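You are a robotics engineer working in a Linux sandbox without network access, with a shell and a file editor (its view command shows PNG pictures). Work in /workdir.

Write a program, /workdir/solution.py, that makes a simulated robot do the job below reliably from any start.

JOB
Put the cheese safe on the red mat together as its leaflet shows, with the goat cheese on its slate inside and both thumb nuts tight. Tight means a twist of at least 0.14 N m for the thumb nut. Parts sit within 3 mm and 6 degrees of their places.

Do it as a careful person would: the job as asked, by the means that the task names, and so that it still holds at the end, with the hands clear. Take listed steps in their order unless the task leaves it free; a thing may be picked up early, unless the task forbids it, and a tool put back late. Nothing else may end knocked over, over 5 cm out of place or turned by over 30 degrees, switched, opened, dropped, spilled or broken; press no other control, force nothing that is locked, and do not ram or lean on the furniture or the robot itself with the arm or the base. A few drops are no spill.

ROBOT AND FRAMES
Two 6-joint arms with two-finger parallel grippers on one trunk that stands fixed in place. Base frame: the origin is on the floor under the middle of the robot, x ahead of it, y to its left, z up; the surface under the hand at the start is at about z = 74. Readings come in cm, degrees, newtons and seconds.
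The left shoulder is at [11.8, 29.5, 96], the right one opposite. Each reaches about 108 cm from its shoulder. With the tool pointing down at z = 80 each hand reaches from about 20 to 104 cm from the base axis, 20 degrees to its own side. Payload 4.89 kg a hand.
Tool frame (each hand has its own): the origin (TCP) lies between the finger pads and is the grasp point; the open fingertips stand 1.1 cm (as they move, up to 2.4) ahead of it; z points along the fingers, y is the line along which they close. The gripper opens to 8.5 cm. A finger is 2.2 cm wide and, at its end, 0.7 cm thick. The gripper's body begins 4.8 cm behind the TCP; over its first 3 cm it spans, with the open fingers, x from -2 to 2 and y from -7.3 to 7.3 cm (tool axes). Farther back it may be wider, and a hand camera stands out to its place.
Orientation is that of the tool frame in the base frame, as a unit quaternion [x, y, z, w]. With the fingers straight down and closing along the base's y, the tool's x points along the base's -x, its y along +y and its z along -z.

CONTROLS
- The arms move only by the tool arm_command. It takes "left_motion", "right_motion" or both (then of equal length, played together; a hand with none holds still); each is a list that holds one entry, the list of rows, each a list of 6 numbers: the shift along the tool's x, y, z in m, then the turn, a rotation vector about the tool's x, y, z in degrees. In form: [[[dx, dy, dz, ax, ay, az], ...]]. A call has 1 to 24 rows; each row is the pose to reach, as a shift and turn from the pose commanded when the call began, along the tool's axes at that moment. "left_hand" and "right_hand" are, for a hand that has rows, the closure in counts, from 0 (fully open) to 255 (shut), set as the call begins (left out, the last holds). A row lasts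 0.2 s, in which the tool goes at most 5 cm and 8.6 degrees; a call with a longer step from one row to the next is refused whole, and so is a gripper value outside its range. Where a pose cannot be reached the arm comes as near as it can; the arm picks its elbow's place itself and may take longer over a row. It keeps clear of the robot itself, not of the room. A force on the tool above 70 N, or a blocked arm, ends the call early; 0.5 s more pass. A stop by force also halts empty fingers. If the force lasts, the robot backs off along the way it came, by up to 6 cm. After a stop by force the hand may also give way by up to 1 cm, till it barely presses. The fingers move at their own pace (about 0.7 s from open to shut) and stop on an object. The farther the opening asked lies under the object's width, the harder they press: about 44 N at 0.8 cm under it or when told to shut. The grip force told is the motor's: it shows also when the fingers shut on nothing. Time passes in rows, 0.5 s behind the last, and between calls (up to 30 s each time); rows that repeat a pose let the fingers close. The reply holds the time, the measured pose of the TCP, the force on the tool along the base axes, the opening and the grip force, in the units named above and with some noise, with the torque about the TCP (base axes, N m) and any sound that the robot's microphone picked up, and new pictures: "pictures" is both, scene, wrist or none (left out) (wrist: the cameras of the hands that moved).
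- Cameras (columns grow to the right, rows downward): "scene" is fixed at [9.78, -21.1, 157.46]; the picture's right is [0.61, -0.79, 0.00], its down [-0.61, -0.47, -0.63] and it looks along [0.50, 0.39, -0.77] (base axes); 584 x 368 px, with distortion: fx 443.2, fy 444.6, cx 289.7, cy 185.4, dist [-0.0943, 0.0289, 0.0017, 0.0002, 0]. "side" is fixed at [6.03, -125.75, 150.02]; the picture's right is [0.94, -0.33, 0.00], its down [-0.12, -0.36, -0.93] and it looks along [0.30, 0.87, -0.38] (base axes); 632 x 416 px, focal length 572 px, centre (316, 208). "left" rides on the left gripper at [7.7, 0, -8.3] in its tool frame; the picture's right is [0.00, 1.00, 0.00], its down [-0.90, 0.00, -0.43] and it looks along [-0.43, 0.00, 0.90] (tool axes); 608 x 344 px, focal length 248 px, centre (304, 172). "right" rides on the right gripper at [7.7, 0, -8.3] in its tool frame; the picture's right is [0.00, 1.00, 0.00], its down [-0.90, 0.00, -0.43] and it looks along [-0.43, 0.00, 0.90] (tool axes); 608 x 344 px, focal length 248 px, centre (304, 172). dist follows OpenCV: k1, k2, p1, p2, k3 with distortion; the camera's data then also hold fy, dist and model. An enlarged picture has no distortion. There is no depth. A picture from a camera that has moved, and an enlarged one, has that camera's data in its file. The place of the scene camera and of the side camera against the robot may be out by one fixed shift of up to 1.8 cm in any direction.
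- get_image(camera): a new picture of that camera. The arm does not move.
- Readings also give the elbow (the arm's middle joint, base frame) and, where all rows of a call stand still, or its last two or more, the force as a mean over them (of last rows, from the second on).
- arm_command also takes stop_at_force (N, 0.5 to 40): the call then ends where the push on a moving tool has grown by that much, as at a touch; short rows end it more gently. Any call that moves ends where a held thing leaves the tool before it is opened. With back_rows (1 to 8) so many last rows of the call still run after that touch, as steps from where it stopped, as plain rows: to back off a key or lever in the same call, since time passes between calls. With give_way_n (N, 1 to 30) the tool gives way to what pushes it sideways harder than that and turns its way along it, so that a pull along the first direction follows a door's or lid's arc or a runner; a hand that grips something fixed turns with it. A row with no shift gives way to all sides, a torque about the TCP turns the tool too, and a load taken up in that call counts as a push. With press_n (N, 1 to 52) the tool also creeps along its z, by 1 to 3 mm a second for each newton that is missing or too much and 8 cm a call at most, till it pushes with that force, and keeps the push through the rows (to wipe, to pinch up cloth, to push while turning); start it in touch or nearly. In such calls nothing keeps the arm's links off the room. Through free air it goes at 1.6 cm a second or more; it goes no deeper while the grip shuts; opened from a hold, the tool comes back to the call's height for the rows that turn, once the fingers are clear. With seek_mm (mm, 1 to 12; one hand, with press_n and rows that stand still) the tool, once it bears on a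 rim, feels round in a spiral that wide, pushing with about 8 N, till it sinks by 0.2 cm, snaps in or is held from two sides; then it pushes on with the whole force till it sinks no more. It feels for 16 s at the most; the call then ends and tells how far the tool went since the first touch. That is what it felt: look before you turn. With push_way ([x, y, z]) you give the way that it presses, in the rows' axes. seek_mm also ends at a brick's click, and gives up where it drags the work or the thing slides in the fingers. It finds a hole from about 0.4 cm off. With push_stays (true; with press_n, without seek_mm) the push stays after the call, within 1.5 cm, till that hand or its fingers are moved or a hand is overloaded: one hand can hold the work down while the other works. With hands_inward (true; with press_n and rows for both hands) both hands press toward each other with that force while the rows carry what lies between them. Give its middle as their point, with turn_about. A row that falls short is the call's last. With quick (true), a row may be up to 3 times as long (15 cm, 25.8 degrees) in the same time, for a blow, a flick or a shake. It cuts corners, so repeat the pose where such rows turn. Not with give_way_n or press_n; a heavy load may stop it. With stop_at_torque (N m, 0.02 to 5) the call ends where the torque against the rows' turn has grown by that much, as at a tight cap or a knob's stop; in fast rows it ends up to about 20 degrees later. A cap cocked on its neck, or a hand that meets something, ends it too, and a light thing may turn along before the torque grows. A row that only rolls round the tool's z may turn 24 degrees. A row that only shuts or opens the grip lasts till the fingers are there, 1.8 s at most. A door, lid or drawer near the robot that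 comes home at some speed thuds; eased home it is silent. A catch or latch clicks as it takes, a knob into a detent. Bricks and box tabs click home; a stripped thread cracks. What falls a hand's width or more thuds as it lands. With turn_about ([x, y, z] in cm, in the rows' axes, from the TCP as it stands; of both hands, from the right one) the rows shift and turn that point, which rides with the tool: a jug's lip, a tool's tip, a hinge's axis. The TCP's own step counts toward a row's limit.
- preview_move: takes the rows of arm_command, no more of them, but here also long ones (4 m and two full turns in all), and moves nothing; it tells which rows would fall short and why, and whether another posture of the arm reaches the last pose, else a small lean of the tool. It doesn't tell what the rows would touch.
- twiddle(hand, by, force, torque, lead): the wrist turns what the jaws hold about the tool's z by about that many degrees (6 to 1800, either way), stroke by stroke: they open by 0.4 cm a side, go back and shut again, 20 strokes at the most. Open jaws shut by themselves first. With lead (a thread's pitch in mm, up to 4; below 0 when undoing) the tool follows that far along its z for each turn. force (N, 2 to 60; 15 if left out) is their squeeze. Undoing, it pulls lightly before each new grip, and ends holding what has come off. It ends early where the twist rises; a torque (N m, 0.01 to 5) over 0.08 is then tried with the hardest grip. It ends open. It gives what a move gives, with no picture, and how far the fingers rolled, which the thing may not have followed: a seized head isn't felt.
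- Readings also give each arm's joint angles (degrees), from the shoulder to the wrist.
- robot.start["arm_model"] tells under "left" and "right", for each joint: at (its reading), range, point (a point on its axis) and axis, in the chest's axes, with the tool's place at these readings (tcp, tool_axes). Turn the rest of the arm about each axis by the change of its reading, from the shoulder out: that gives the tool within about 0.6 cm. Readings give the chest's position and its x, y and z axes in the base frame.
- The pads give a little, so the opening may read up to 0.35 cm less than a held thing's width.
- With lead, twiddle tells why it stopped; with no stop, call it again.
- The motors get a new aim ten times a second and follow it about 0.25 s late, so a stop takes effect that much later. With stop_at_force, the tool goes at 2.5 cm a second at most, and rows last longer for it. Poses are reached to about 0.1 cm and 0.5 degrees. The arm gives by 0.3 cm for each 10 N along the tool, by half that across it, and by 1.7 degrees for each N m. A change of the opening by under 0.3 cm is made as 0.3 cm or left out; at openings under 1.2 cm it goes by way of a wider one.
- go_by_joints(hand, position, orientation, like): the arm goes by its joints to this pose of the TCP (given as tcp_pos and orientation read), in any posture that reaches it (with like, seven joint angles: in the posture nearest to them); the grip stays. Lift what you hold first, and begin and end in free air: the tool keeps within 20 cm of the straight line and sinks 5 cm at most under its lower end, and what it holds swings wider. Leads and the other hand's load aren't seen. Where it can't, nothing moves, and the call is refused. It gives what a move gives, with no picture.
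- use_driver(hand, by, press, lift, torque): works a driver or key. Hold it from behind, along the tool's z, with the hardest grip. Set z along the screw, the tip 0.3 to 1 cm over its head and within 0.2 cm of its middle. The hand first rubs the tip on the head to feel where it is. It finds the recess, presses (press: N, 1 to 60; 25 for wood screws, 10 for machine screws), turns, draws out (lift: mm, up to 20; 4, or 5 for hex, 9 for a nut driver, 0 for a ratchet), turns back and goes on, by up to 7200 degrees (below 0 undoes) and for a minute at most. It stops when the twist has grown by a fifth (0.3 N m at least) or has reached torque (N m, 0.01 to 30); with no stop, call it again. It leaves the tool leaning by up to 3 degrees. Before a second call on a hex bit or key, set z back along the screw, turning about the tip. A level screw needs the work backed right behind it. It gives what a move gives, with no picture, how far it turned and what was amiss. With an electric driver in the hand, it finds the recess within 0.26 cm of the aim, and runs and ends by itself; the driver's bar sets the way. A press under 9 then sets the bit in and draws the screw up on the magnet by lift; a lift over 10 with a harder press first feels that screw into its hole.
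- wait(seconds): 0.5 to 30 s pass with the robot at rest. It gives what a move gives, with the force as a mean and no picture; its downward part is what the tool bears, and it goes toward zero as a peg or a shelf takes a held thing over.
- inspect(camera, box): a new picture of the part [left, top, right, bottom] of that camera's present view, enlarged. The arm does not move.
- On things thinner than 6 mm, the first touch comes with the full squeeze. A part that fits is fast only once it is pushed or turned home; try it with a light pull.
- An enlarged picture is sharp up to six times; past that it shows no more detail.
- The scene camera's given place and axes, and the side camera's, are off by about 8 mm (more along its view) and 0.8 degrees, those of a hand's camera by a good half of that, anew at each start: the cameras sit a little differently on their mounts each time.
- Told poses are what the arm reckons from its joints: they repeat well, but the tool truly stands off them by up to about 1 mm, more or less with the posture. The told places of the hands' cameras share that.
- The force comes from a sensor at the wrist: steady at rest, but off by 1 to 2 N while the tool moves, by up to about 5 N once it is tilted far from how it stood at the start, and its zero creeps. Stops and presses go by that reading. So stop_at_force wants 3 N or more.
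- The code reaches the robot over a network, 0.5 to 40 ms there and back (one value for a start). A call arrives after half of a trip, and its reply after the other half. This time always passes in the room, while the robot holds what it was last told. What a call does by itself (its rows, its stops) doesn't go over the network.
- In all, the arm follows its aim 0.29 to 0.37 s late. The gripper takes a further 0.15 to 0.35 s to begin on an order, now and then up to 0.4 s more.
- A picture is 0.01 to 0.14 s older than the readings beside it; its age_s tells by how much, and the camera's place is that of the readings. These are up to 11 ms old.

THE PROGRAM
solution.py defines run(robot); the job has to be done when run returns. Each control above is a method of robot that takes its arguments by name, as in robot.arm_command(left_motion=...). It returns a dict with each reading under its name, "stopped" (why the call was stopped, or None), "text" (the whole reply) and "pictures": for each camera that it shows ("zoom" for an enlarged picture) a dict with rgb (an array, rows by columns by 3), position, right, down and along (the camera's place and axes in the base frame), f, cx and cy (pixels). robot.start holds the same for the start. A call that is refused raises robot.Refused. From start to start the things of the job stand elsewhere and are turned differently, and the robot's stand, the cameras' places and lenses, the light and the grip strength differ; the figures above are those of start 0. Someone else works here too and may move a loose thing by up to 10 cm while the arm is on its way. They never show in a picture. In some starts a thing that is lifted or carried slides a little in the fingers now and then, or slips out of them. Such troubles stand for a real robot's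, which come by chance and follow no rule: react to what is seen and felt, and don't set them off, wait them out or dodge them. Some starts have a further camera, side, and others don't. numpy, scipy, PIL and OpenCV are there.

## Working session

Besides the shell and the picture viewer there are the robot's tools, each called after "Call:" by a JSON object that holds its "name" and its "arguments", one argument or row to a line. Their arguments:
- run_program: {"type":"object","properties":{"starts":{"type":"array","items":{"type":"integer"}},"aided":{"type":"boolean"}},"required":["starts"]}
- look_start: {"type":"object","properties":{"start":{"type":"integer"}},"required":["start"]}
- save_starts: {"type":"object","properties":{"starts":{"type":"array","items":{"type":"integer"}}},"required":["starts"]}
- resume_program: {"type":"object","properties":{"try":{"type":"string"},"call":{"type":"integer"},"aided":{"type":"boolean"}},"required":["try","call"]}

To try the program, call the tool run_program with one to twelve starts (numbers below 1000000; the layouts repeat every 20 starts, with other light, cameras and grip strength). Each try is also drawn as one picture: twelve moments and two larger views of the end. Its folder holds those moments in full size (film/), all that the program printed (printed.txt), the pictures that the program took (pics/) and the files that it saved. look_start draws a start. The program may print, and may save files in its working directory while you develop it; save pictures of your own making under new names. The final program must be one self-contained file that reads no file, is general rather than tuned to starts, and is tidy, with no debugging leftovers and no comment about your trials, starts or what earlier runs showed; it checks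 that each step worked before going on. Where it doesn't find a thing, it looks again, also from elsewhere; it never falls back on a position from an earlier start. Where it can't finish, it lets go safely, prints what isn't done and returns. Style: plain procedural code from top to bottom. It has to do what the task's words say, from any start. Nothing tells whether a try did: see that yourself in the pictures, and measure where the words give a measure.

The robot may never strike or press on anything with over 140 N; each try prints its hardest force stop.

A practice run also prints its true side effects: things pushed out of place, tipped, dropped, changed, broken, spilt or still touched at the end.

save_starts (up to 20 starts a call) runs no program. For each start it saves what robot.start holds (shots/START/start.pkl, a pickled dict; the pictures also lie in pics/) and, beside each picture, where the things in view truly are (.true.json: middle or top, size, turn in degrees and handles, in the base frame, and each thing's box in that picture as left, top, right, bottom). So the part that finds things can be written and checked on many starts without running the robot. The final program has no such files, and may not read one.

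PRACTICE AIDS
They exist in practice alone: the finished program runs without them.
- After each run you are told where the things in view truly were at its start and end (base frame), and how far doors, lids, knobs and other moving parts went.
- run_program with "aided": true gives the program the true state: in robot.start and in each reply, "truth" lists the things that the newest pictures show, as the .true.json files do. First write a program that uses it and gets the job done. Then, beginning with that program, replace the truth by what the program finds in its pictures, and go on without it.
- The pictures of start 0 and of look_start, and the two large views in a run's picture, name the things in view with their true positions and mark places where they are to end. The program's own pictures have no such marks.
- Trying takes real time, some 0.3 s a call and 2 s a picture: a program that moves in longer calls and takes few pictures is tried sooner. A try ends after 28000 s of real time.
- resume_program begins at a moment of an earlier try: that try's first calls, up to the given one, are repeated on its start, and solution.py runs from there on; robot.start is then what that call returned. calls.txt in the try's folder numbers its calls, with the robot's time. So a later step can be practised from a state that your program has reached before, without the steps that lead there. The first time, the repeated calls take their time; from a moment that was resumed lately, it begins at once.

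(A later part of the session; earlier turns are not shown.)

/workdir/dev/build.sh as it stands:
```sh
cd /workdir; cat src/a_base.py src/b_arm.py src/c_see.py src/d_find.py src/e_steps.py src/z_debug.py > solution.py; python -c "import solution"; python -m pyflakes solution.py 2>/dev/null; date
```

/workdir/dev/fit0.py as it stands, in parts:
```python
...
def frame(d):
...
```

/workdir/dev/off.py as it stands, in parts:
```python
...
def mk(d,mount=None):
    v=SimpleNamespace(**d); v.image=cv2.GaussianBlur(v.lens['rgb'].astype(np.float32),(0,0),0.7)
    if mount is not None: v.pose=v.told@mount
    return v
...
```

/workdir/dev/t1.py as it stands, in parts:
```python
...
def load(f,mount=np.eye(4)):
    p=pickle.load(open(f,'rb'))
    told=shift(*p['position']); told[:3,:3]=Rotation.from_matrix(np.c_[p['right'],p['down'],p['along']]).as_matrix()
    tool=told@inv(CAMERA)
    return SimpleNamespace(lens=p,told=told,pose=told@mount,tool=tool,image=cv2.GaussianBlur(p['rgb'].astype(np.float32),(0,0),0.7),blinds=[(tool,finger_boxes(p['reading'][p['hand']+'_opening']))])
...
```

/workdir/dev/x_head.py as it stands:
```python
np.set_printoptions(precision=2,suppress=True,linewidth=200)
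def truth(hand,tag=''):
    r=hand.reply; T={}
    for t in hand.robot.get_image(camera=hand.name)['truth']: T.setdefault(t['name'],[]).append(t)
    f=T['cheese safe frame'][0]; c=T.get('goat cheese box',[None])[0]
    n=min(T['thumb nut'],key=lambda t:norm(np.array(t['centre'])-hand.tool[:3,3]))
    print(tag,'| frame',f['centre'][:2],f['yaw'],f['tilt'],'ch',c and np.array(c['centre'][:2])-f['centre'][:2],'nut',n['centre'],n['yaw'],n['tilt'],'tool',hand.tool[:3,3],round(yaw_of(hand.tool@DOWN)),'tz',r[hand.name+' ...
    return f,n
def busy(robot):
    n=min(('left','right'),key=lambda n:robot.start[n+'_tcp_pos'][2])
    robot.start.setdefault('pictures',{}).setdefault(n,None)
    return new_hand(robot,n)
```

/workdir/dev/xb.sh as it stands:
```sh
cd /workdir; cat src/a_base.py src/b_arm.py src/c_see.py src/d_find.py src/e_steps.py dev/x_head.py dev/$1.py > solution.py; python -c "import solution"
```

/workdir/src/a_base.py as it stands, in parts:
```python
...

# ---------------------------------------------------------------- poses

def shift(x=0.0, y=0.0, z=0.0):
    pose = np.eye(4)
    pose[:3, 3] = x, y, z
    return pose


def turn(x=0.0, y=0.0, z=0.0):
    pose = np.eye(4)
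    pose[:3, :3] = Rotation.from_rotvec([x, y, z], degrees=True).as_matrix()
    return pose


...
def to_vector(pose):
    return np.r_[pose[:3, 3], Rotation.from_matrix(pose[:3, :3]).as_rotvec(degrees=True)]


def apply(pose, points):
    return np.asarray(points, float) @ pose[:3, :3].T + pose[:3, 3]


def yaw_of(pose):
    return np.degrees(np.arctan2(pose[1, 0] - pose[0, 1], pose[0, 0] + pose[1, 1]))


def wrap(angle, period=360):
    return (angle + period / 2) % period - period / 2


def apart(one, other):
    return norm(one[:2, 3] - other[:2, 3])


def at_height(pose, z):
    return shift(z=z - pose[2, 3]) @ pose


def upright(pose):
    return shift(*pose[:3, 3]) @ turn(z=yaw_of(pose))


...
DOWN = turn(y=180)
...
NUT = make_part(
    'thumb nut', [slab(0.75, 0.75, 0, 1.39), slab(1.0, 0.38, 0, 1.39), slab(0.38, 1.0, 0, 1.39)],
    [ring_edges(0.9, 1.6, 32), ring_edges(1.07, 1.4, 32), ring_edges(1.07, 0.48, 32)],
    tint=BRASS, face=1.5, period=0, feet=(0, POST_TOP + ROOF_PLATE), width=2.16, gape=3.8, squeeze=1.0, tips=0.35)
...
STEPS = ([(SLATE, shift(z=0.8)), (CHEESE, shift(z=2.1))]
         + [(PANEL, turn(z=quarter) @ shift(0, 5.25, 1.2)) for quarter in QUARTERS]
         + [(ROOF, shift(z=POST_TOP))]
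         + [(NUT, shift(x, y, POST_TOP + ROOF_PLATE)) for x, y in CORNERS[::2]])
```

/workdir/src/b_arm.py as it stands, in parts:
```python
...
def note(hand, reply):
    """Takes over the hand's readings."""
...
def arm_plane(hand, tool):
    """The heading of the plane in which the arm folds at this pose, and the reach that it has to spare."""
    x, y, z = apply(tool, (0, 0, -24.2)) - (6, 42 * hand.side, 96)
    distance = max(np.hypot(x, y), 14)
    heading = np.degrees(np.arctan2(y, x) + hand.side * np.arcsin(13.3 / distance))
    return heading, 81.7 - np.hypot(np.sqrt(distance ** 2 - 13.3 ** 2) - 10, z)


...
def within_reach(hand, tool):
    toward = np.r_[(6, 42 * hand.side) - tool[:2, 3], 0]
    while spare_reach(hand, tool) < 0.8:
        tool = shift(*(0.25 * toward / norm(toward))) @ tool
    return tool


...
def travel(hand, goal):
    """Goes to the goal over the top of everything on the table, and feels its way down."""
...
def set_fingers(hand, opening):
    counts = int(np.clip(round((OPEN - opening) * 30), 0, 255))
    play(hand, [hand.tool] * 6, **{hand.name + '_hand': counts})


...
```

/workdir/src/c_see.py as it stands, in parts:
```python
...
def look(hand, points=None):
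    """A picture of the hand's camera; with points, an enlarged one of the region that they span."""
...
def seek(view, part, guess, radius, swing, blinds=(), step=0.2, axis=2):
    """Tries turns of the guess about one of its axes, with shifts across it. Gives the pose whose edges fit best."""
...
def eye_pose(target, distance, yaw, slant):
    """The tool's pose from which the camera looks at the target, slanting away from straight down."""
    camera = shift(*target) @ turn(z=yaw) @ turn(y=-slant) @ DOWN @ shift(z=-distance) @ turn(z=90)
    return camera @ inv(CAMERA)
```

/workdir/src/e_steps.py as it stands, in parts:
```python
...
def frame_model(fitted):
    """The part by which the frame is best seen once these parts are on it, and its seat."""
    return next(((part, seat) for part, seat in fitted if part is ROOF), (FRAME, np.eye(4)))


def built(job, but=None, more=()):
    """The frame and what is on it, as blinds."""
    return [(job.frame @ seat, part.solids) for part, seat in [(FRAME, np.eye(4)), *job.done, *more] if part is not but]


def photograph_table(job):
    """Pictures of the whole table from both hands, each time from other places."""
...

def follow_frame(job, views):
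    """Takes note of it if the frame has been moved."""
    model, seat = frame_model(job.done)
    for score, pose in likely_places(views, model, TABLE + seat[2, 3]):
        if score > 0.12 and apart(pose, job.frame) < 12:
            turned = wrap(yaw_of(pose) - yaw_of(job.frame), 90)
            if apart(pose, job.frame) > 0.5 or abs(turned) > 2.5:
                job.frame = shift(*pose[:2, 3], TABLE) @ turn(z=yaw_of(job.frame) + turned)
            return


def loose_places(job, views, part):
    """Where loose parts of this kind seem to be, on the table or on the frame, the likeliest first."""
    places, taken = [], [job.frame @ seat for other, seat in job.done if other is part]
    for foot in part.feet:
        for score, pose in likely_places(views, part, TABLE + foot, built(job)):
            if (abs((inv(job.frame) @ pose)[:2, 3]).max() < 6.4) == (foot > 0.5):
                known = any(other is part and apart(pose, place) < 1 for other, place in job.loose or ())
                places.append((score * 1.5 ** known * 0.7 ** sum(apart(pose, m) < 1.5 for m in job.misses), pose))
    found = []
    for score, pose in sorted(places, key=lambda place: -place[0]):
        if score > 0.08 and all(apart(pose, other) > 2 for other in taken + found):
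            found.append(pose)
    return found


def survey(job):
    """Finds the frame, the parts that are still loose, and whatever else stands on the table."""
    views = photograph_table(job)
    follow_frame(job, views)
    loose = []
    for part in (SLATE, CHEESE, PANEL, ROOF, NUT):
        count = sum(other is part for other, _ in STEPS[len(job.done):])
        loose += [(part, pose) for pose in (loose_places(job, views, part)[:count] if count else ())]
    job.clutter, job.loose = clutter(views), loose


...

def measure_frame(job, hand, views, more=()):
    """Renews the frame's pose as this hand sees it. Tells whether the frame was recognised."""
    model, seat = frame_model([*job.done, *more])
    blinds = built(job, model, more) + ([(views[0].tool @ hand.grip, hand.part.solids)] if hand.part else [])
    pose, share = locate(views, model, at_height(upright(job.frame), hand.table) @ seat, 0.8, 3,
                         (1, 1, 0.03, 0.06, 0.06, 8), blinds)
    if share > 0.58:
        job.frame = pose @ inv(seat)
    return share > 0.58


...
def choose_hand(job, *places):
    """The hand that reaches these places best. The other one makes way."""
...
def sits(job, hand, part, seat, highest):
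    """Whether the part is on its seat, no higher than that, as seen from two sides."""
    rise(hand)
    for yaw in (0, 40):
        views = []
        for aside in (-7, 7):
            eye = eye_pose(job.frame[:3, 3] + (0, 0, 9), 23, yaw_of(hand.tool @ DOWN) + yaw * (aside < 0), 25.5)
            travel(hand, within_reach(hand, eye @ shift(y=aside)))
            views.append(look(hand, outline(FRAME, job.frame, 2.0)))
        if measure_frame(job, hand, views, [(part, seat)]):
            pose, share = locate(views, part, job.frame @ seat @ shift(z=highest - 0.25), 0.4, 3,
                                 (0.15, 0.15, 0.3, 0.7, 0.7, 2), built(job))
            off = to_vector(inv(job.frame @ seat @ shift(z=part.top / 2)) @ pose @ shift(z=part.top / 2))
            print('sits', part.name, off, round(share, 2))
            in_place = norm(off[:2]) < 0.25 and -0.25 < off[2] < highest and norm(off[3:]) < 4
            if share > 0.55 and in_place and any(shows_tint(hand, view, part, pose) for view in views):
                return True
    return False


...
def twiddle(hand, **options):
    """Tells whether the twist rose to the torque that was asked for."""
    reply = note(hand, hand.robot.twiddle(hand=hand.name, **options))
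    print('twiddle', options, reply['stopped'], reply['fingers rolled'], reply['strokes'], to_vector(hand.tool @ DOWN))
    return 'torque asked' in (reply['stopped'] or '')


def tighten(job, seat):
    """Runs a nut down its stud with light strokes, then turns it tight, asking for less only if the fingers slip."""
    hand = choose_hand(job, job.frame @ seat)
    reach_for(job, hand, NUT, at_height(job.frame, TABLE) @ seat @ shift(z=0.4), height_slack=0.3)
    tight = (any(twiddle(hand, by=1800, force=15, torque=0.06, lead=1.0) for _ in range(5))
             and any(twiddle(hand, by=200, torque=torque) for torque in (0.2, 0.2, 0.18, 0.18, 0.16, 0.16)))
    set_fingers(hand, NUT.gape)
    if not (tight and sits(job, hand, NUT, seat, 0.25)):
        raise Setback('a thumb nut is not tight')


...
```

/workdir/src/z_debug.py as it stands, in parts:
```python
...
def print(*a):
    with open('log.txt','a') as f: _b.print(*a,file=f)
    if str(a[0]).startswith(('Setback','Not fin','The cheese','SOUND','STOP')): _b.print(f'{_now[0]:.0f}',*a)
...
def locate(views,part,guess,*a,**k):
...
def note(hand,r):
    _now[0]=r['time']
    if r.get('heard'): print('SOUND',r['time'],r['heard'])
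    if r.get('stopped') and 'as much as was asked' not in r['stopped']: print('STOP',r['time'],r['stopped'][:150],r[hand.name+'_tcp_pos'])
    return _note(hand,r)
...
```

```bash
cd /workdir; grep -n -A40 "sits roof" runs/033_start48/log.txt | cut -c1-190; grep -E "lean|tip|over stud|lowered|twiddle" runs/033_start36/log.txt | cut -c1-170 | tail -32
```

```text
105:sits roof [ 0.01 -0.    0.   -0.04  0.17  0.05] 0.95
106-grip thumb nut right [ 76.25 -20.75  74.     0.  ] roll 4 clear 3.0 lean 0
107-  [054 t=647 thumb nut 0.94/0.94 n=82 [ 76.25 -20.6   74.1   -0.1   -0.51  -0.  ]]
108-  [055 t=652 thumb nut 0.96/0.96 n=81 [ 76.19 -20.61  74.14  -0.18  -0.5    0.  ]]
109-  [056 t=670 thumb nut 0.96/0.96 n=142 [69.43 -9.15 88.68 -0.05 -0.94  6.68]]
110-in hand [ 0.   -0.   -0.01 -0.   -0.98 -0.  ] 0.96
111-  [057 t=670 roof 0.98/0.98 n=95 [ 63.44  -4.32  83.87   0.02   0.01 -83.5 ]]
112-  [058 t=671 thumb nut 0.96/0.96 n=71 [69.42 -9.13 87.61  0.24  0.27  6.36]]
113-in hand [-0.06 -0.01  0.06 -0.   -0.67 -0.  ] 0.96
114-  [059 t=671 stud tip 1.00/1.00 n=32 [69.45 -9.03 85.47  0.02 -0.    6.5 ]]
115-tip [-0.02  0.09  0.  ] 1.0
116-  [060 t=673 thumb nut 0.94/0.94 n=71 [69.45 -9.04 85.72 -0.22 -0.17  6.35]]
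117-in hand [-0.02 -0.01  0.03 -0.   -0.99 -0.  ] 0.94
118-over stud [ 0.   -0.01  1.   -0.24 -0.15 -0.15]
119-  [061 t=689 roof 0.93/0.93 n=186 [ 63.56  -4.35  83.85  -0.01  -0.01 -82.95]]
120-  [062 t=689 thumb nut 0.92/0.91 n=124 [ 69.51  -9.05  85.29   0.39  -0.28 -82.95]]
121-sits thumb nut [-0.05 -0.13  0.58  0.44  0.06  0.  ] 0.92
122-grip thumb nut right [ 69.64  -9.09  85.05 -82.95] roll 0 clear 0.69 lean 0
123-  [063 t=696 thumb nut 0.98/0.98 n=82 [ 69.46  -9.06  85.4    0.37   0.05 -82.95]]
124-  [064 t=700 thumb nut 0.99/0.99 n=82 [ 69.42  -9.08  85.52   0.47  -0.18 -82.95]]
125-twiddle {'by': 1800, 'force': 15, 'torque': 0.06, 'lead': 1.0} None 1050.0 7 [  69.54   -8.96   88.13    0.15   -1.16 -132.97]
126-twiddle {'by': 1800, 'force': 15, 'torque': 0.06, 'lead': 1.0} None 900.0 6 [  69.49   -9.09   87.95   -0.14   -0.14 -132.61]
127-STOP 874.0 the twist at the wrist rose to the torque asked for [69.44, -9.28, 87.81]
128-twiddle {'by': 1800, 'force': 15, 'torque': 0.06, 'lead': 1.0} the twist at the wrist rose to the torque asked for 200.0 4 [69.51 -9.12 87.9  -0.46 -0.11  6.65]
129-STOP 886.1 the twist at the wrist rose to the torque asked for [69.42, -9.28, 87.76]
130-twiddle {'by': 200, 'torque': 0.2} the twist at the wrist rose to the torque asked for 0.0 2 [69.49 -9.12 87.85 -0.46 -0.11  3.44]
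131-  [065 t=902 roof 0.19/0.08 n=193 [ 62.89  -4.71  83.84   0.    -0.   -83.18]]
132-  [066 t=912 roof 0.14/0.12 n=239 [ 63.23  -4.96  83.84  -0.     0.   -81.83]]
133-Setback: a thumb nut is not tight
134-SURVEY 3 [ 63.    -5.75 -72.21] [('thumb nut', [74.0, 1.0, 74.0, 0.0]), ('thumb nut', [69.8, -9.2, 84.6, 0.0])]
135-  [067 t=950 roof 0.91/0.91 n=179 [ 62.86  -5.59  83.88   0.     0.01 -72.99]]
136-  [068 t=950 thumb nut 0.48/0.39 n=46 [ 70.07  -9.07  85.37   0.02  -0.01 -72.99]]
137-sits thumb nut [-0.02  0.42  0.64  0.02 -0.01 -0.  ] 0.48
138-  [069 t=961 roof 0.95/0.95 n=213 [ 62.85  -5.58  83.87  -0.01  -0.01 -73.03]]
139-  [070 t=961 thumb nut 0.65/0.33 n=162 [ 69.33  -9.32  85.06  -0.16   0.03 -73.03]]
140-sits thumb nut [ 0.02 -0.34  0.34 -0.13 -0.05  0.  ] 0.65
141-grip thumb nut right [69.75 -9.25 84.65  0.  ] roll -6 clear 0.28 lean 0
142-  [071 t=968 thumb nut 0.98/0.44 n=82 [69.47 -9.14 84.77  0.45 -0.22 -0.  ]]
143-  [072 t=971 thumb nut 0.98/0.98 n=82 [69.43 -9.15 84.86  0.25 -0.69 -0.  ]]
144-Setback: the right hand was stopped on its way
145-SURVEY 4 [ 71.5   -8.25 -72.21] [('thumb nut', [74.0, 1.0, 74.0, 0.0]), ('thumb nut', [78.2, -12.0, 84.6, 0.0])]
lowered True [-0.    0.02  0.45 -0.24 -0.15 -0.03]
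lowered False [ 0.    0.    0.01 -0.31 -0.23 -0.04]
grip panel left [59.   10.75 74.5  94.02] roll -68 clear 1.08 lean 0
lowered True [ 0.04 -0.04  9.05 -0.15 -0.1   0.06]
lowered True [ 0.03 -0.05  7.88 -0.15 -0.1   0.06]
lowered True [ 0.03 -0.05  0.58 -0.15 -0.1   0.06]
lowered False [ 0.02 -0.06  0.07 -0.15 -0.1  -0.05]
grip panel left [55.   10.25 74.5  94.02] roll -66 clear 3.0 lean 0
lowered True [-0.   -0.    9.07  0.14  0.37  0.09]
lowered True [ 0.01 -0.03  7.98  0.14  0.37  0.09]
lowered True [0.   0.02 0.46 0.14 0.37 0.09]
lowered False [-0.02  0.02  0.05  0.22  0.29  0.09]
grip roof left [ 61.75 -17.5   74.    47.44] roll -5 clear 3.0 lean 0
lowered False [ 0.01 -0.05  0.03  0.18 -0.19 -0.18]
grip thumb nut right [71.25 -2.25 74.    0.  ] roll -21 clear 1.83 lean 0
  [053 t=642 stud tip 1.00/1.00 n=32 [78.21 -4.05 85.44  0.01  0.02 -2.09]]
tip [0.05 0.07 0.  ] 1.0
over stud [ 0.01 -0.02  1.12  0.13  0.19 -0.04]
grip thumb nut right [ 78.17  -4.15  85.05 177.9 ] roll 0 clear 0.71 lean 0
twiddle {'by': 1800, 'force': 15, 'torque': 0.06, 'lead': 1.0} None 1050.0 7 [  78.12   -4.1    87.85   -0.43   -0.29 -132.1 ]
twiddle {'by': 1800, 'force': 15, 'torque': 0.06, 'lead': 1.0} None 900.0 6 [  78.02   -4.13   87.63   -0.72    0.43 -132.46]
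twiddle {'by': 1800, 'force': 15, 'torque': 0.06, 'lead': 1.0} the twist at the wrist rose to the torque asked for 202.0 4 [78.   -4.11 87.59 -0.34  0.92  8.95]
twiddle {'by': 200, 'torque': 0.2} the twist at the wrist rose to the torque asked for 8.0 2 [78.   -4.11 87.59 -0.23  0.92 -4.93]
grip thumb nut left [74.5  13.25 74.    0.  ] roll -28 clear 2.07 lean 0
  [066 t=918 stud tip 1.00/1.00 n=32 [89.19  6.22 85.45 -0.    0.01 -3.37]]
tip [-0.   -0.01  0.  ] 1.0
over stud [-0.    0.    1.08  0.02 -0.06  0.01]
grip thumb nut left [ 89.25   6.3   85.05 176.63] roll 1 clear 0.66 lean 0
twiddle {'by': 1800, 'force': 15, 'torque': 0.06, 'lead': 1.0} None 937.0 7 [ 89.31   6.41  88.22  -0.47   0.71 -50.31]
twiddle {'by': 1800, 'force': 15, 'torque': 0.06, 'lead': 1.0} None 541.0 7 [ 89.28   6.67  88.05   0.17  -0.51 170.48]
twiddle {'by': 1800, 'force': 15, 'torque': 0.06, 'lead': 1.0} the twist at the wrist rose to the torque asked for 701.0 7 [89.49  6.57 87.85  0.11  0.34 -7.11]
twiddle {'by': 200, 'torque': 0.2} the twist at the wrist rose to the torque asked for 1.0 2 [ 89.48   6.58  87.84   0.11   0.34 -13.78]
```

View /workdir/runs/033_start48/film.png

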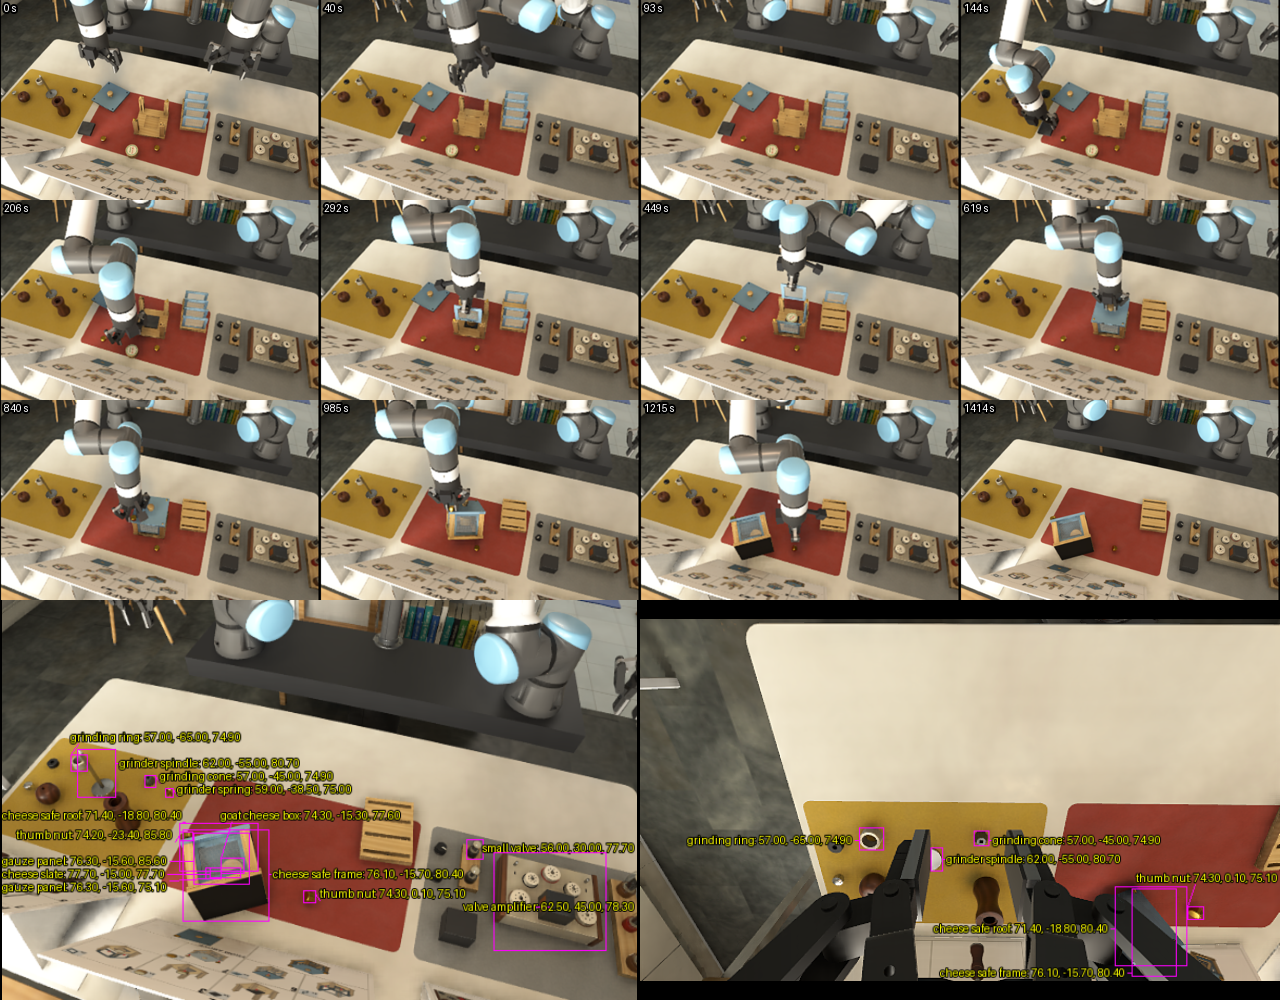

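```bash
cd /workdir; awk '$2>868 && $2<1000' runs/033_start48/calls.txt | tr '\n' ';' | cut -c1-2500; ls runs/033_start48/film; python - <<'E'
import cv2,numpy as np
d='/workdir/runs/033_start48/'
import glob
ims=[cv2.imread(glob.glob(d+f'fit{k:03d}_*.jpg')[0])[:,:608] for k in (64,65,71,72)]
f=sorted(glob.glob(d+'film/*'))
print(f)
cv2.imwrite('/tmp/m.png',np.vstack([np.hstack(ims[:2]),np.hstack(ims[2:])]))
E
```

```text
385 874.0 s twiddle;386 886.1 s twiddle;387 888.4 s arm_command;388 890.3 s arm_command;389 891.8 s arm_command;390 893.2 s arm_command;391 894.9 s arm_command;392 896.8 s arm_command;393 896.8 s inspect;394 898.1 s arm_command;395 900.0 s arm_command;396 901.8 s arm_command;397 901.8 s inspect;398 903.2 s arm_command;399 905.5 s arm_command;400 907.4 s arm_command;401 907.4 s inspect;402 908.7 s arm_command;403 910.5 s arm_command;404 912.4 s arm_command;405 912.4 s inspect;406 913.8 s arm_command;407 917.5 s arm_command;408 920.1 s arm_command;409 920.2 s get_image;410 922.0 s arm_command;411 922.0 s get_image;412 923.9 s arm_command;413 924.0 s get_image;414 927.4 s arm_command;415 929.7 s arm_command;416 929.7 s get_image;417 931.8 s arm_command;418 931.8 s get_image;419 933.7 s arm_command;420 933.7 s get_image;421 937.0 s arm_command;422 942.7 s arm_command;423 944.6 s arm_command;424 944.6 s inspect;425 945.9 s arm_command;426 947.7 s arm_command;427 949.8 s arm_command;428 949.8 s inspect;429 951.2 s arm_command;430 953.5 s arm_command;431 955.4 s arm_command;432 955.4 s inspect;433 956.7 s arm_command;434 958.6 s arm_command;435 960.6 s arm_command;436 960.6 s inspect;437 962.8 s arm_command;438 964.0 s arm_command;439 965.9 s arm_command;440 968.0 s arm_command;441 968.0 s inspect;442 971.3 s arm_command;443 971.4 s inspect;444 973.1 s arm_command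;445 975.4 s arm_command;446 977.6 s arm_command;447 979.5 s arm_command;448 981.0 s arm_command;449 982.5 s arm_command;450 984.9 s arm_command;451 986.0 s arm_command;452 988.3 s arm_command;453 989.7 s arm_command;454 993.4 s arm_command;455 996.7 s arm_command;456 996.7 s get_image;457 998.8 s arm_command;458 998.8 s get_image;
00_0s.png
01_40s.png
02_93s.png
03_144s.png
04_206s.png
05_292s.png
06_449s.png
07_619s.png
08_840s.png
09_985s.png
10_1215s.png
11_1414s.png
['/workdir/runs/033_start48/film/00_0s.png', '/workdir/runs/033_start48/film/01_40s.png', '/workdir/runs/033_start48/film/02_93s.png', '/workdir/runs/033_start48/film/03_144s.png', '/workdir/runs/033_start48/film/04_206s.png', '/workdir/runs/033_start48/film/05_292s.png', '/workdir/runs/033_start48/film/06_449s.png', '/workdir/runs/033_start48/film/07_619s.png', '/workdir/runs/033_start48/film/08_840s.png', '/workdir/runs/033_start48/film/09_985s.png', '/workdir/runs/033_start48/film/10_1215s.png', '/workdir/runs/033_start48/film/11_1414s.png']
```

View /tmp/m.png

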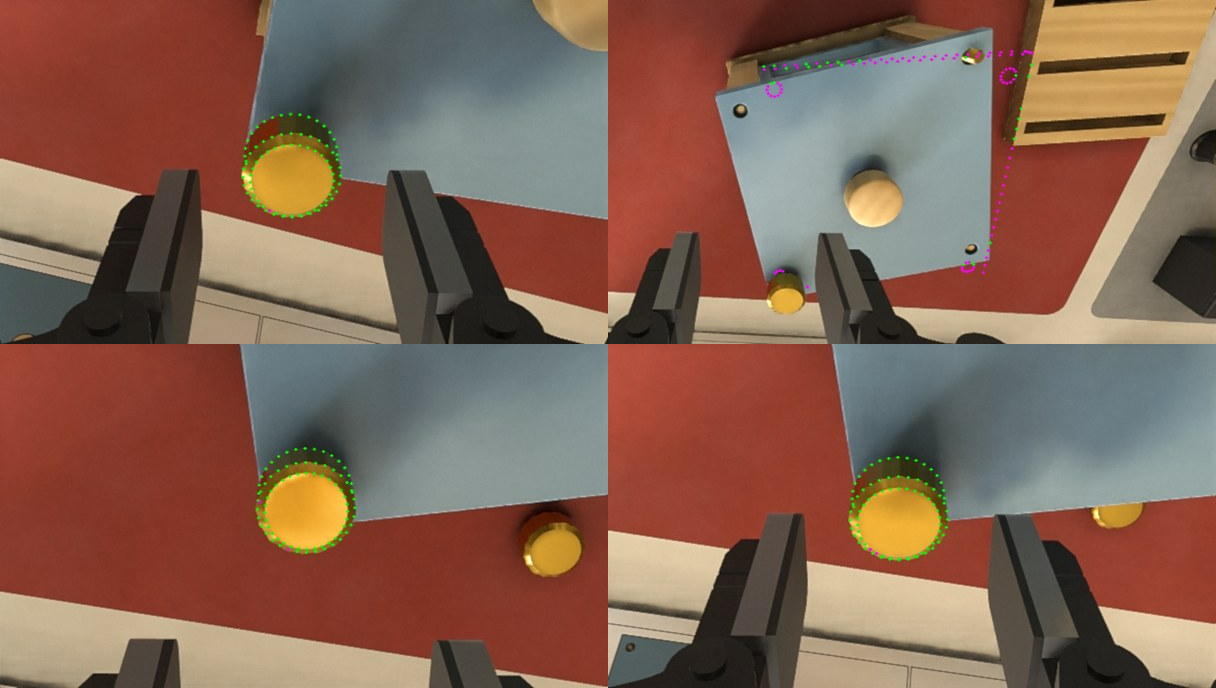

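```bash
cd /workdir; cat > dev/x7.py <<'E'
def run(robot):
    hand=busy(robot); truth(hand,'start')
    for o in (dict(by=1800, force=15, torque=0.06, lead=1.0),dict(by=200,torque=.2),dict(by=200,torque=.2),dict(by=200,torque=.16),dict(by=200,torque=.2)):
        r=note(hand,robot.twiddle(hand=hand.name,**o)); truth(hand,f"{o} {r['fingers rolled']} {r['strokes']} {str(r['stopped'])[:30]}")
    print(r['text'][:600])
E
sh dev/xb.sh x7
```

```text
(no output)
```

Call:
{"name": "resume_program", "arguments": {
  "try": "033_start48",
  "call": 384,
  "aided": true
}}

```text
start 48: the program ran to its end; ended at 923 s after 11 calls; force stops 0; side effects: none; picture: runs/034_start48/film.png
truly, at the start (base frame, cm): cheese safe frame middle [63.4, -4.4, 79.7], turned -84.0 degrees; cheese slate middle [73.9, -29.6, 74.6], turned -85.0 degrees; goat cheese box middle [78.1, -7.7, 75.4], turned 12.0 degrees; gauze panel middle [48.4, 11.1, 78.7], turned -83.0 degrees; gauze panel middle [52.6, 11.7, 78.7], turned -83.0 degrees; gauze panel middle [56.8, 12.2, 78.7], turned -83.0 degrees; gauze panel middle [60.9, 12.8, 78.7], turned -83.0 degrees; cheese safe roof middle [55.2, -26.8, 75.6], turned 165.0 degrees; thumb nut middle [76.2, -20.8, 74.8], turned 52.0 degrees; thumb nut middle [73.9, 0.9, 74.8], turned 98.0 degrees; grinder spring middle [59.0, -38.5, 75.0], turned -90.0 degrees; grinder body middle [69.0, -43.5, 78.3], turned -90.0 degrees; small valve middle [56.0, 30.0, 77.7], turned -125.0 degrees; small valve middle [62.0, 30.0, 77.7], turned -40.0 degrees; control knob middle [56.0, 23.7, 74.9], turned -30.0 degrees; panel holder middle [54.7, 11.9, 74.8], turned -83.0 degrees
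truly, at the end (base frame, cm): cheese safe frame middle [63.5, -4.5, 79.7], turned -83.0 degrees; cheese slate middle [63.5, -4.5, 75.4], turned -83.0 degrees; goat cheese box middle [63.5, -4.5, 77.5], turned -32.0 degrees; gauze panel middle [64.1, -9.7, 79.4], turned -173.0 degrees; gauze panel middle [68.7, -3.9, 79.4], turned -83.0 degrees; gauze panel middle [62.9, 0.7, 79.4], turned 7.0 degrees; gauze panel middle [58.2, -5.1, 79.4], turned -84.0 degrees; cheese safe roof middle [63.5, -4.6, 85.4], turned -173.0 degrees; thumb nut middle [69.4, -9.3, 85.5], turned 31.0 degrees; thumb nut middle [73.9, 0.9, 74.8], turned 98.0 degrees; leaflet middle [93.6, -5.7, 87.3], turned -90.0 degrees; panel holder middle [54.7, 11.9, 74.8], turned -82.0 degrees; grinder spring middle [59.0, -38.5, 75.0], turned -90.0 degrees; grinder body middle [69.0, -43.5, 78.3], turned -90.0 degrees; control knob middle [62.5, 23.7, 74.9], turned -130.0 degrees; control knob middle [56.0, 23.7, 74.9], turned -30.0 degrees
start | frame [63.4, -4.5] -83.0 0 ch [0.1 0.1] nut [69.4, -9.2, 85.5] -100.0 0 tool [69.41 -9.25 87.86] -133 tz 0.01 3.28
{'by': 1800, 'force': 15, 'torque': 0.06, 'lead': 1.0} 200.0 4 the twist at the wrist rose to | frame [63.5, -4.5] -83.0 0 ch [0. 0.] nut [69.4, -9.3, 85.5] 43.0 0 tool [69.52 -9.26 87.84] 9 tz 0.0 3.28
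{'by': 200, 'torque': 0.2} 7.0 2 the twist at the wrist rose to | frame [63.5, -4.5] -83.0 0 ch [0. 0.] nut [69.4, -9.3, 85.5] 32.0 0 tool [69.51 -9.27 87.8 ] -4 tz 0.0 3.28
{'by': 200, 'torque': 0.2} 0.0 2 the twist at the wrist rose to | frame [63.5, -4.5] -83.0 0 ch [0. 0.] nut [69.4, -9.3, 85.5] 31.0 0 tool [69.5  -9.29 87.75] -6 tz 0.02 3.28
{'by': 200, 'torque': 0.16} 0.0 2 the twist at the wrist rose to | frame [63.5, -4.5] -83.0 0 ch [0. 0.] nut [69.4, -9.3, 85.5] 31.0 0 tool [69.5  -9.28 87.74] -7 tz 0.01 3.28
{'by': 200, 'torque': 0.2} 0.0 2 the twist at the wrist rose to | frame [63.5, -4.5] -83.0 0 ch [0. 0.] nut [69.4, -9.3, 85.5] 31.0 0 tool [69.5  -9.29 87.73] -9 tz 0.0 3.28
time: 923.5
left_tcp_pos: [38.04, 48.1, 106.12]
left_orientation: [0.003, 1.0, 0.002, -0.001]
left_contact_force: [0.1, -0.1, 0.5]
left_mean force: [0.1, -0.05, 0.5]
left_ft_torque: [0.02, 0.01, -0.02]
left_opening: 2.59
left_gripper_force: 0.0
left_joint angles: [-34.8, -26.9, 0.0, 122.1, 95.2, 90.2, -35.1]
left_elbow: [-9.4, 30.41, 133.9]
right_tcp_pos: [69.5, -9.29, 87.73]
right_orientation: [0.077, 0.997, -0.004, 0.001]
right_contact_force: [0.6, -0.6, 0.6]
right_mean force: [0.37, -0.6, 0.53]
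right_ft_torque: [0.09, 0.08, 0.0]
right_opening: 3.28
right_gripper_force: 0.1
right_joint angle
```

```bash
cd /workdir; cat > dev/x8.py <<'E'
def run(robot):
    print(robot.start['text'][-420:])
    hand=busy(robot); truth(hand,'start')
E
sh dev/xb.sh x8
```

```text
(no output)
```

Call:
{"name": "resume_program", "arguments": {
  "try": "033_start48",
  "call": 385,
  "aided": true
}}

```text
start 48: the program ran to its end; ended at 874 s after 1 calls; force stops 0; side effects: none; picture: runs/035_start48/film.png
truly, at the start (base frame, cm): cheese safe frame middle [63.4, -4.4, 79.7], turned -84.0 degrees; cheese slate middle [73.9, -29.6, 74.6], turned -85.0 degrees; goat cheese box middle [78.1, -7.7, 75.4], turned 12.0 degrees; gauze panel middle [48.4, 11.1, 78.7], turned -83.0 degrees; gauze panel middle [52.6, 11.7, 78.7], turned -83.0 degrees; gauze panel middle [56.8, 12.2, 78.7], turned -83.0 degrees; gauze panel middle [60.9, 12.8, 78.7], turned -83.0 degrees; cheese safe roof middle [55.2, -26.8, 75.6], turned 165.0 degrees; thumb nut middle [76.2, -20.8, 74.8], turned 52.0 degrees; thumb nut middle [73.9, 0.9, 74.8], turned 98.0 degrees; grinder spring middle [59.0, -38.5, 75.0], turned -90.0 degrees; grinder body middle [69.0, -43.5, 78.3], turned -90.0 degrees; small valve middle [56.0, 30.0, 77.7], turned -125.0 degrees; small valve middle [62.0, 30.0, 77.7], turned -40.0 degrees; control knob middle [56.0, 23.7, 74.9], turned -30.0 degrees; panel holder middle [54.7, 11.9, 74.8], turned -83.0 degrees
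truly, at the end (base frame, cm): cheese safe frame middle [62.7, -5.7, 79.7], turned -73.0 degrees; cheese slate middle [62.7, -5.7, 75.4], turned -73.0 degrees; goat cheese box middle [62.7, -5.6, 77.5], turned -21.0 degrees; gauze panel middle [64.2, -10.7, 79.4], turned -163.0 degrees; gauze panel middle [67.7, -4.2, 79.4], turned -73.0 degrees; gauze panel middle [61.2, -0.7, 79.4], turned 17.0 degrees; gauze panel middle [57.6, -7.3, 79.4], turned -73.0 degrees; cheese safe roof middle [62.8, -5.7, 85.4], turned -163.0 degrees; thumb nut middle [69.4, -9.3, 85.5], turned 41.0 degrees; thumb nut middle [73.9, 0.9, 74.8], turned 98.0 degrees; leaflet middle [93.6, -5.7, 87.3], turned -90.0 degrees; panel holder middle [54.7, 11.9, 74.8], turned -82.0 degrees; grinder spring middle [59.0, -38.5, 75.0], turned -90.0 degrees; grinder body middle [69.0, -43.5, 78.3], turned -90.0 degrees; control knob middle [62.5, 23.7, 74.9], turned -130.0 degrees; control knob middle [56.0, 23.7, 74.9], turned -30.0 degrees
.1, -0.1, 0.5]
right_mean force: [0.32, -0.07, 0.34]
right_ft_torque: [0.02, 0.0, 0.0]
right_opening: 3.28
right_gripper_force: 0.0
right_joint angles: [16.6, 36.6, 0.0, 80.8, 117.5, 90.5, 9.9]
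right_elbow: [30.09, -34.09, 130.1]
chest position: [0.0, 0.0, 96.0]
chest axes: [[1.0, 0.0, 0.0], [0.0, 1.0, 0.0], [0.0, 0.0, 1.0]]
fingers rolled: 200.0
strokes: 4
stopped: the twist at the wrist rose to the torque asked for
start | frame [62.7, -5.7] -73.0 0 ch [0.  0.1] nut [69.4, -9.3, 85.5] 41.0 0 tool [69.43 -9.28 87.81] 7 tz 0.0 3.28
```

```bash
cd /workdir; cat > dev/f3.py <<'E'
exec(open('/workdir/dev/rp.py').read())
exec(open('/workdir/src/e_steps.py').read())
rng=np.random.default_rng(0)
for f in sorted(glob.glob('/workdir/runs/018_*/survey*.pkl')+glob.glob('/workdir/runs/033_start48/survey3.pkl')):
    vs,F,n=pickle.load(open(f,'rb'))
    if F is None or (n==0 and 'survey2' in f and f[-14:-12] not in('26','27')): continue
    if '38' in f and int(f[-5])>4: continue
    vs=[mk(v) for v in vs]
    job=SimpleNamespace(frame=F,done=list(STEPS[:n])); hand=SimpleNamespace(table=F[2,3],part=None)
    def offaxis(v):
        p=apply(inv(v.pose),job.frame[:3,3]+(0,0,6)); return norm(p[:2]/p[2]*(1,1.8))
    out=[]
    for k in range(4):
        a=rng.uniform(0,7); r=0 if k==0 else rng.uniform(3,10)
        job.frame=shift(r*np.cos(a),r*np.sin(a))@F@turn(z=rng.uniform(-35,35) if k else 0)
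        v=min(vs,key=offaxis); model,seat=frame_model(job.done); t=time.time()
        job.frame=seek(v,model,job.frame@seat,11,44,built(job,model),0.3)@inv(seat)
        pose,sh=locate([v],model,at_height(upright(job.frame),hand.table)@seat,.8,3,(1,1,.03,.06,.06,8),built(job,model))
        out.append((round(float(apart(pose,F)),1),round(float(wrap(yaw_of(pose)-yaw_of(F),90))),round(float(sh),2)))
    print(f[-22:],n,out,round(time.time()-t,1))
E
python dev/f3.py
```

```text
18_start26/survey2.pkl 0 [(0.0, 0, 0.84), (0.3, 0, 0.88), (0.0, 0, 0.86), (0.0, 0, 0.84)] 1.6
18_start27/survey2.pkl 0 [(0.1, 0, 0.87), (0.1, 0, 0.87), (0.1, 0, 0.92), (0.1, 0, 0.84)] 1.2
18_start29/survey3.pkl 6 [(0.0, 0, 0.82), (0.0, 0, 0.81), (0.0, 0, 0.79), (0.0, 0, 0.82)] 1.4
18_start29/survey4.pkl 6 [(0.0, 0, 0.86), (0.0, 0, 0.86), (0.0, 0, 0.87), (0.0, 0, 0.76)] 1.3
18_start29/survey5.pkl 6 [(0.0, 0, 0.83), (7.3, 14, 0.31), (0.0, 0, 0.77), (0.0, 0, 0.79)] 1.6
18_start30/survey3.pkl 8 [(0.0, 0, 0.98), (0.2, 0, 0.95), (0.2, 0, 0.0), (0.0, 0, 0.98)] 0.6
18_start30/survey4.pkl 8 [(0.0, 0, 0.93), (0.0, 0, 0.91), (0.0, 0, 0.91), (0.0, 0, 0.98)] 0.9
18_start30/survey5.pkl 8 [(0.1, 0, 0.9), (0.1, 0, 0.83), (0.0, 0, 0.78), (0.0, 0, 0.92)] 0.7
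18_start30/survey6.pkl 8 [(0.0, 0, 0.88), (0.0, 0, 0.79), (0.0, 0, 0.91), (0.0, 0, 0.82)] 0.5
18_start30/survey7.pkl 8 [(0.0, 0, 0.96), (0.0, 0, 0.96), (0.0, 0, 0.95), (0.0, 0, 0.96)] 0.6
18_start30/survey8.pkl 8 [(0.0, 0, 0.9), (0.1, 0, 0.93), (0.0, 0, 0.9), (0.0, 0, 0.98)] 0.8
18_start30/survey9.pkl 8 [(0.1, 0, 0.82), (0.1, 0, 0.97), (0.1, 0, 0.85), (0.1, 0, 1.0)] 0.7
18_start31/survey3.pkl 0 [(0.2, 0, 0.8), (0.2, 0, 0.8), (0.2, 0, 0.8), (0.1, 0, 0.8)] 1.9
18_start31/survey4.pkl 1 [(0.1, 0, 0.75), (0.0, 0, 0.78), (0.1, 0, 0.76), (0.0, 0, 0.79)] 1.2
8_start33/survey10.pkl 9 [(0.1, 0, 0.92), (0.3, -1, 0.97), (0.2, 0, 0.0), (0.1, 0, 0.88)] 0.5
18_start33/survey3.pkl 8 [(0.0, 1, 0.89), (0.0, 1, 0.92), (0.0, 1, 0.9), (0.0, 1, 0.89)] 0.5
18_start33/survey4.pkl 9 [(0.0, 0, 0.96), (0.0, 0, 0.98), (0.0, 0, 0.98), (0.0, 0, 0.99)] 0.7
18_start33/survey5.pkl 9 [(0.1, 0, 1.0), (0.1, 0, 0.99), (0.1, 0, 1.0), (0.1, 0, 1.0)] 0.5
18_start33/survey6.pkl 9 [(0.1, 0, 0.93), (0.1, 0, 0.93), (0.1, 0, 0.92), (0.1, 0, 0.92)] 0.5
18_start33/survey7.pkl 9 [(0.1, 0, 0.9), (8.4, 10, 0.41), (0.1, 0, 0.85), (0.3, 0, 0.96)] 0.8
18_start33/survey8.pkl 9 [(0.0, 0, 0.96), (7.4, -25, 0.25), (12.5, 8, 0.63), (13.3, 8, 0.63)] 0.5
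18_start33/survey9.pkl 9 [(0.1, 0, 0.99), (0.1, 0, 0.0), (0.1, 0, 0.97), (9.1, 9, 0.65)] 0.4
18_start35/survey3.pkl 8 [(0.1, 0, 0.93), (0.1, 0, 0.9), (0.1, 0, 0.92), (0.1, 0, 0.94)] 0.7
18_start35/survey4.pkl 8 [(0.0, 0, 0.98), (0.0, 0, 0.83), (0.0, 0, 0.99), (0.0, 0, 0.99)] 0.6
18_start37/survey3.pkl 8 [(0.0, 0, 0.88), (0.0, 0, 1.0), (0.0, 0, 0.87), (0.0, 0, 0.87)] 0.5
8_start38/survey10.pkl 1 [(0.1, 0, 0.84), (0.1, 0, 0.84), (0.1, 0, 0.84), (0.1, 0, 0.84)] 1.7
18_start38/survey3.pkl 0 [(0.2, 0, 0.83), (0.2, 0, 0.83), (0.2, 0, 0.83), (0.2, 0, 0.83)] 1.2
18_start38/survey4.pkl 1 [(0.2, 0, 0.84), (0.3, 0, 0.85), (0.3, 0, 0.83), (0.2, 0, 0.84)] 1.7
33_start48/survey3.pkl 7 [(1.6, 10, 0.85), (1.4, 10, 0.86), (1.4, 10, 0.89), (1.4, 10, 0.87)] 0.8
```

```bash
cd /workdir; cat > dev/ed.py <<'E'
def sub(f,a,b,n=1):
    s=open(f).read(); assert s.count(a)>=1,(f,a); assert n!=1 or s.count(a)==1,(f,a,s.count(a)); open(f,'w').write(s.replace(a,b))
def between(f,a,b,new):
    s=open(f).read(); i=s.index(a); j=s.index(b,i); open(f,'w').write(s[:i]+new+s[j:])
A,B,C,D,E,Z=['/workdir/src/'+f for f in('a_base.py','b_arm.py','c_see.py','d_find.py','e_steps.py','z_debug.py')]
E
python - <<'E'
exec(open('dev/ed.py').read())
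between(E,'def follow_frame','def loose_places','')
sub(E,'''    """Where loose parts of this kind seem to be, on the table or on the frame, the likeliest first."""
    places, taken = [], [job.frame @ seat for other, seat in job.done if other is part]
''','''    """Where loose parts of this kind seem to be, the likeliest first. A nut on a stud never counts as loose."""
    places, taken = [], [job.frame @ seat for other, seat in (STEPS if part is NUT else job.done) if other is part]
''')
sub(E,'''    views = photograph_table(job)
    follow_frame(job, views)
    loose = []
''','''    follow_frame(job, choose_hand(job, job.frame))
    views, loose = photograph_table(job), []
''')
between(E,'def measure_frame','# -------------------------','''def measure_frame(job, hand, views, more=(), far=False):
    """Renews the frame's pose as this hand sees it. Tells whether the frame was recognised."""
    model, seat = frame_model([*job.done, *more])
    blinds = built(job, model, more) + ([(views[0].tool @ hand.grip, hand.part.solids)] if hand.part else [])
    guess = at_height(upright(job.frame), hand.table) @ seat
    if far:
        guess = seek(views[0], model, guess, 11, 44, blinds, 0.3)
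    pose, share = locate(views, model, guess, 0.8, 3, (1, 1, 0.03, 0.06, 0.06, 8), blinds)
    found = share > (0.7 if far else 0.58)
    if found:
        job.frame = pose @ inv(seat)
    return found


def follow_frame(job, hand):
    """Looks whether the frame has been shifted or turned, and takes note of it."""
    heading = arm_plane(hand, job.frame @ DOWN)[0]
    travel(hand, within_reach(hand, eye_pose(job.frame[:3, 3] + (0, 0, 6), 33, heading, 12)))
    views = [look(hand)]
    if not measure_frame(job, hand, views):
        measure_frame(job, hand, views, far=True)


''')
between(E,'            pose, share = locate(views, part, job.frame @ seat @ shift(z=highest','            if share > 0.55 and in_place','''            pose, share = max((locate(views, part, job.frame @ seat @ shift(z=z), 0.4, 3, (0.15, 0.15, 0.3, 0.7, 0.7, 2),
                                      built(job)) for z in np.arange(0, highest, 0.3)), key=lambda result: result[1])
            off = to_vector(inv(job.frame @ seat @ shift(z=part.top / 2)) @ pose @ shift(z=part.top / 2))
            print('sits', part.name, off, round(share, 2))
            in_place = norm(off[:2]) < (0.4 if part is NUT else 0.25) and -0.25 < off[2] < highest and norm(off[3:]) < 4
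''')
sub(E,"""    set_fingers(hand, NUT.gape)
    if not (tight""","""    set_fingers(hand, NUT.gape)
    follow_frame(job, hand)
    if not (tight""")
sub(Z,"'as much as was asked' not in r['stopped']","'as much as was asked' not in r['stopped'] and 'torque asked' not in r['stopped']")
E
sh dev/build.sh; cat > dev/chk.py <<'E'
# reads run_program truth lines from a run folder's result if saved; prints key log lines
import sys,glob,re
for d in sorted(glob.glob(f'/workdir/runs/{sys.argv[1]}_*')):
    L=open(d+'/log.txt').read().split('\n')
    print(d[-12:],[l.split(' ',2)[2] for l in L if l.startswith('over stud')],[l for l in L if l.startswith('tip')])
E
```

```text
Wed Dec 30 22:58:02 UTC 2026
```

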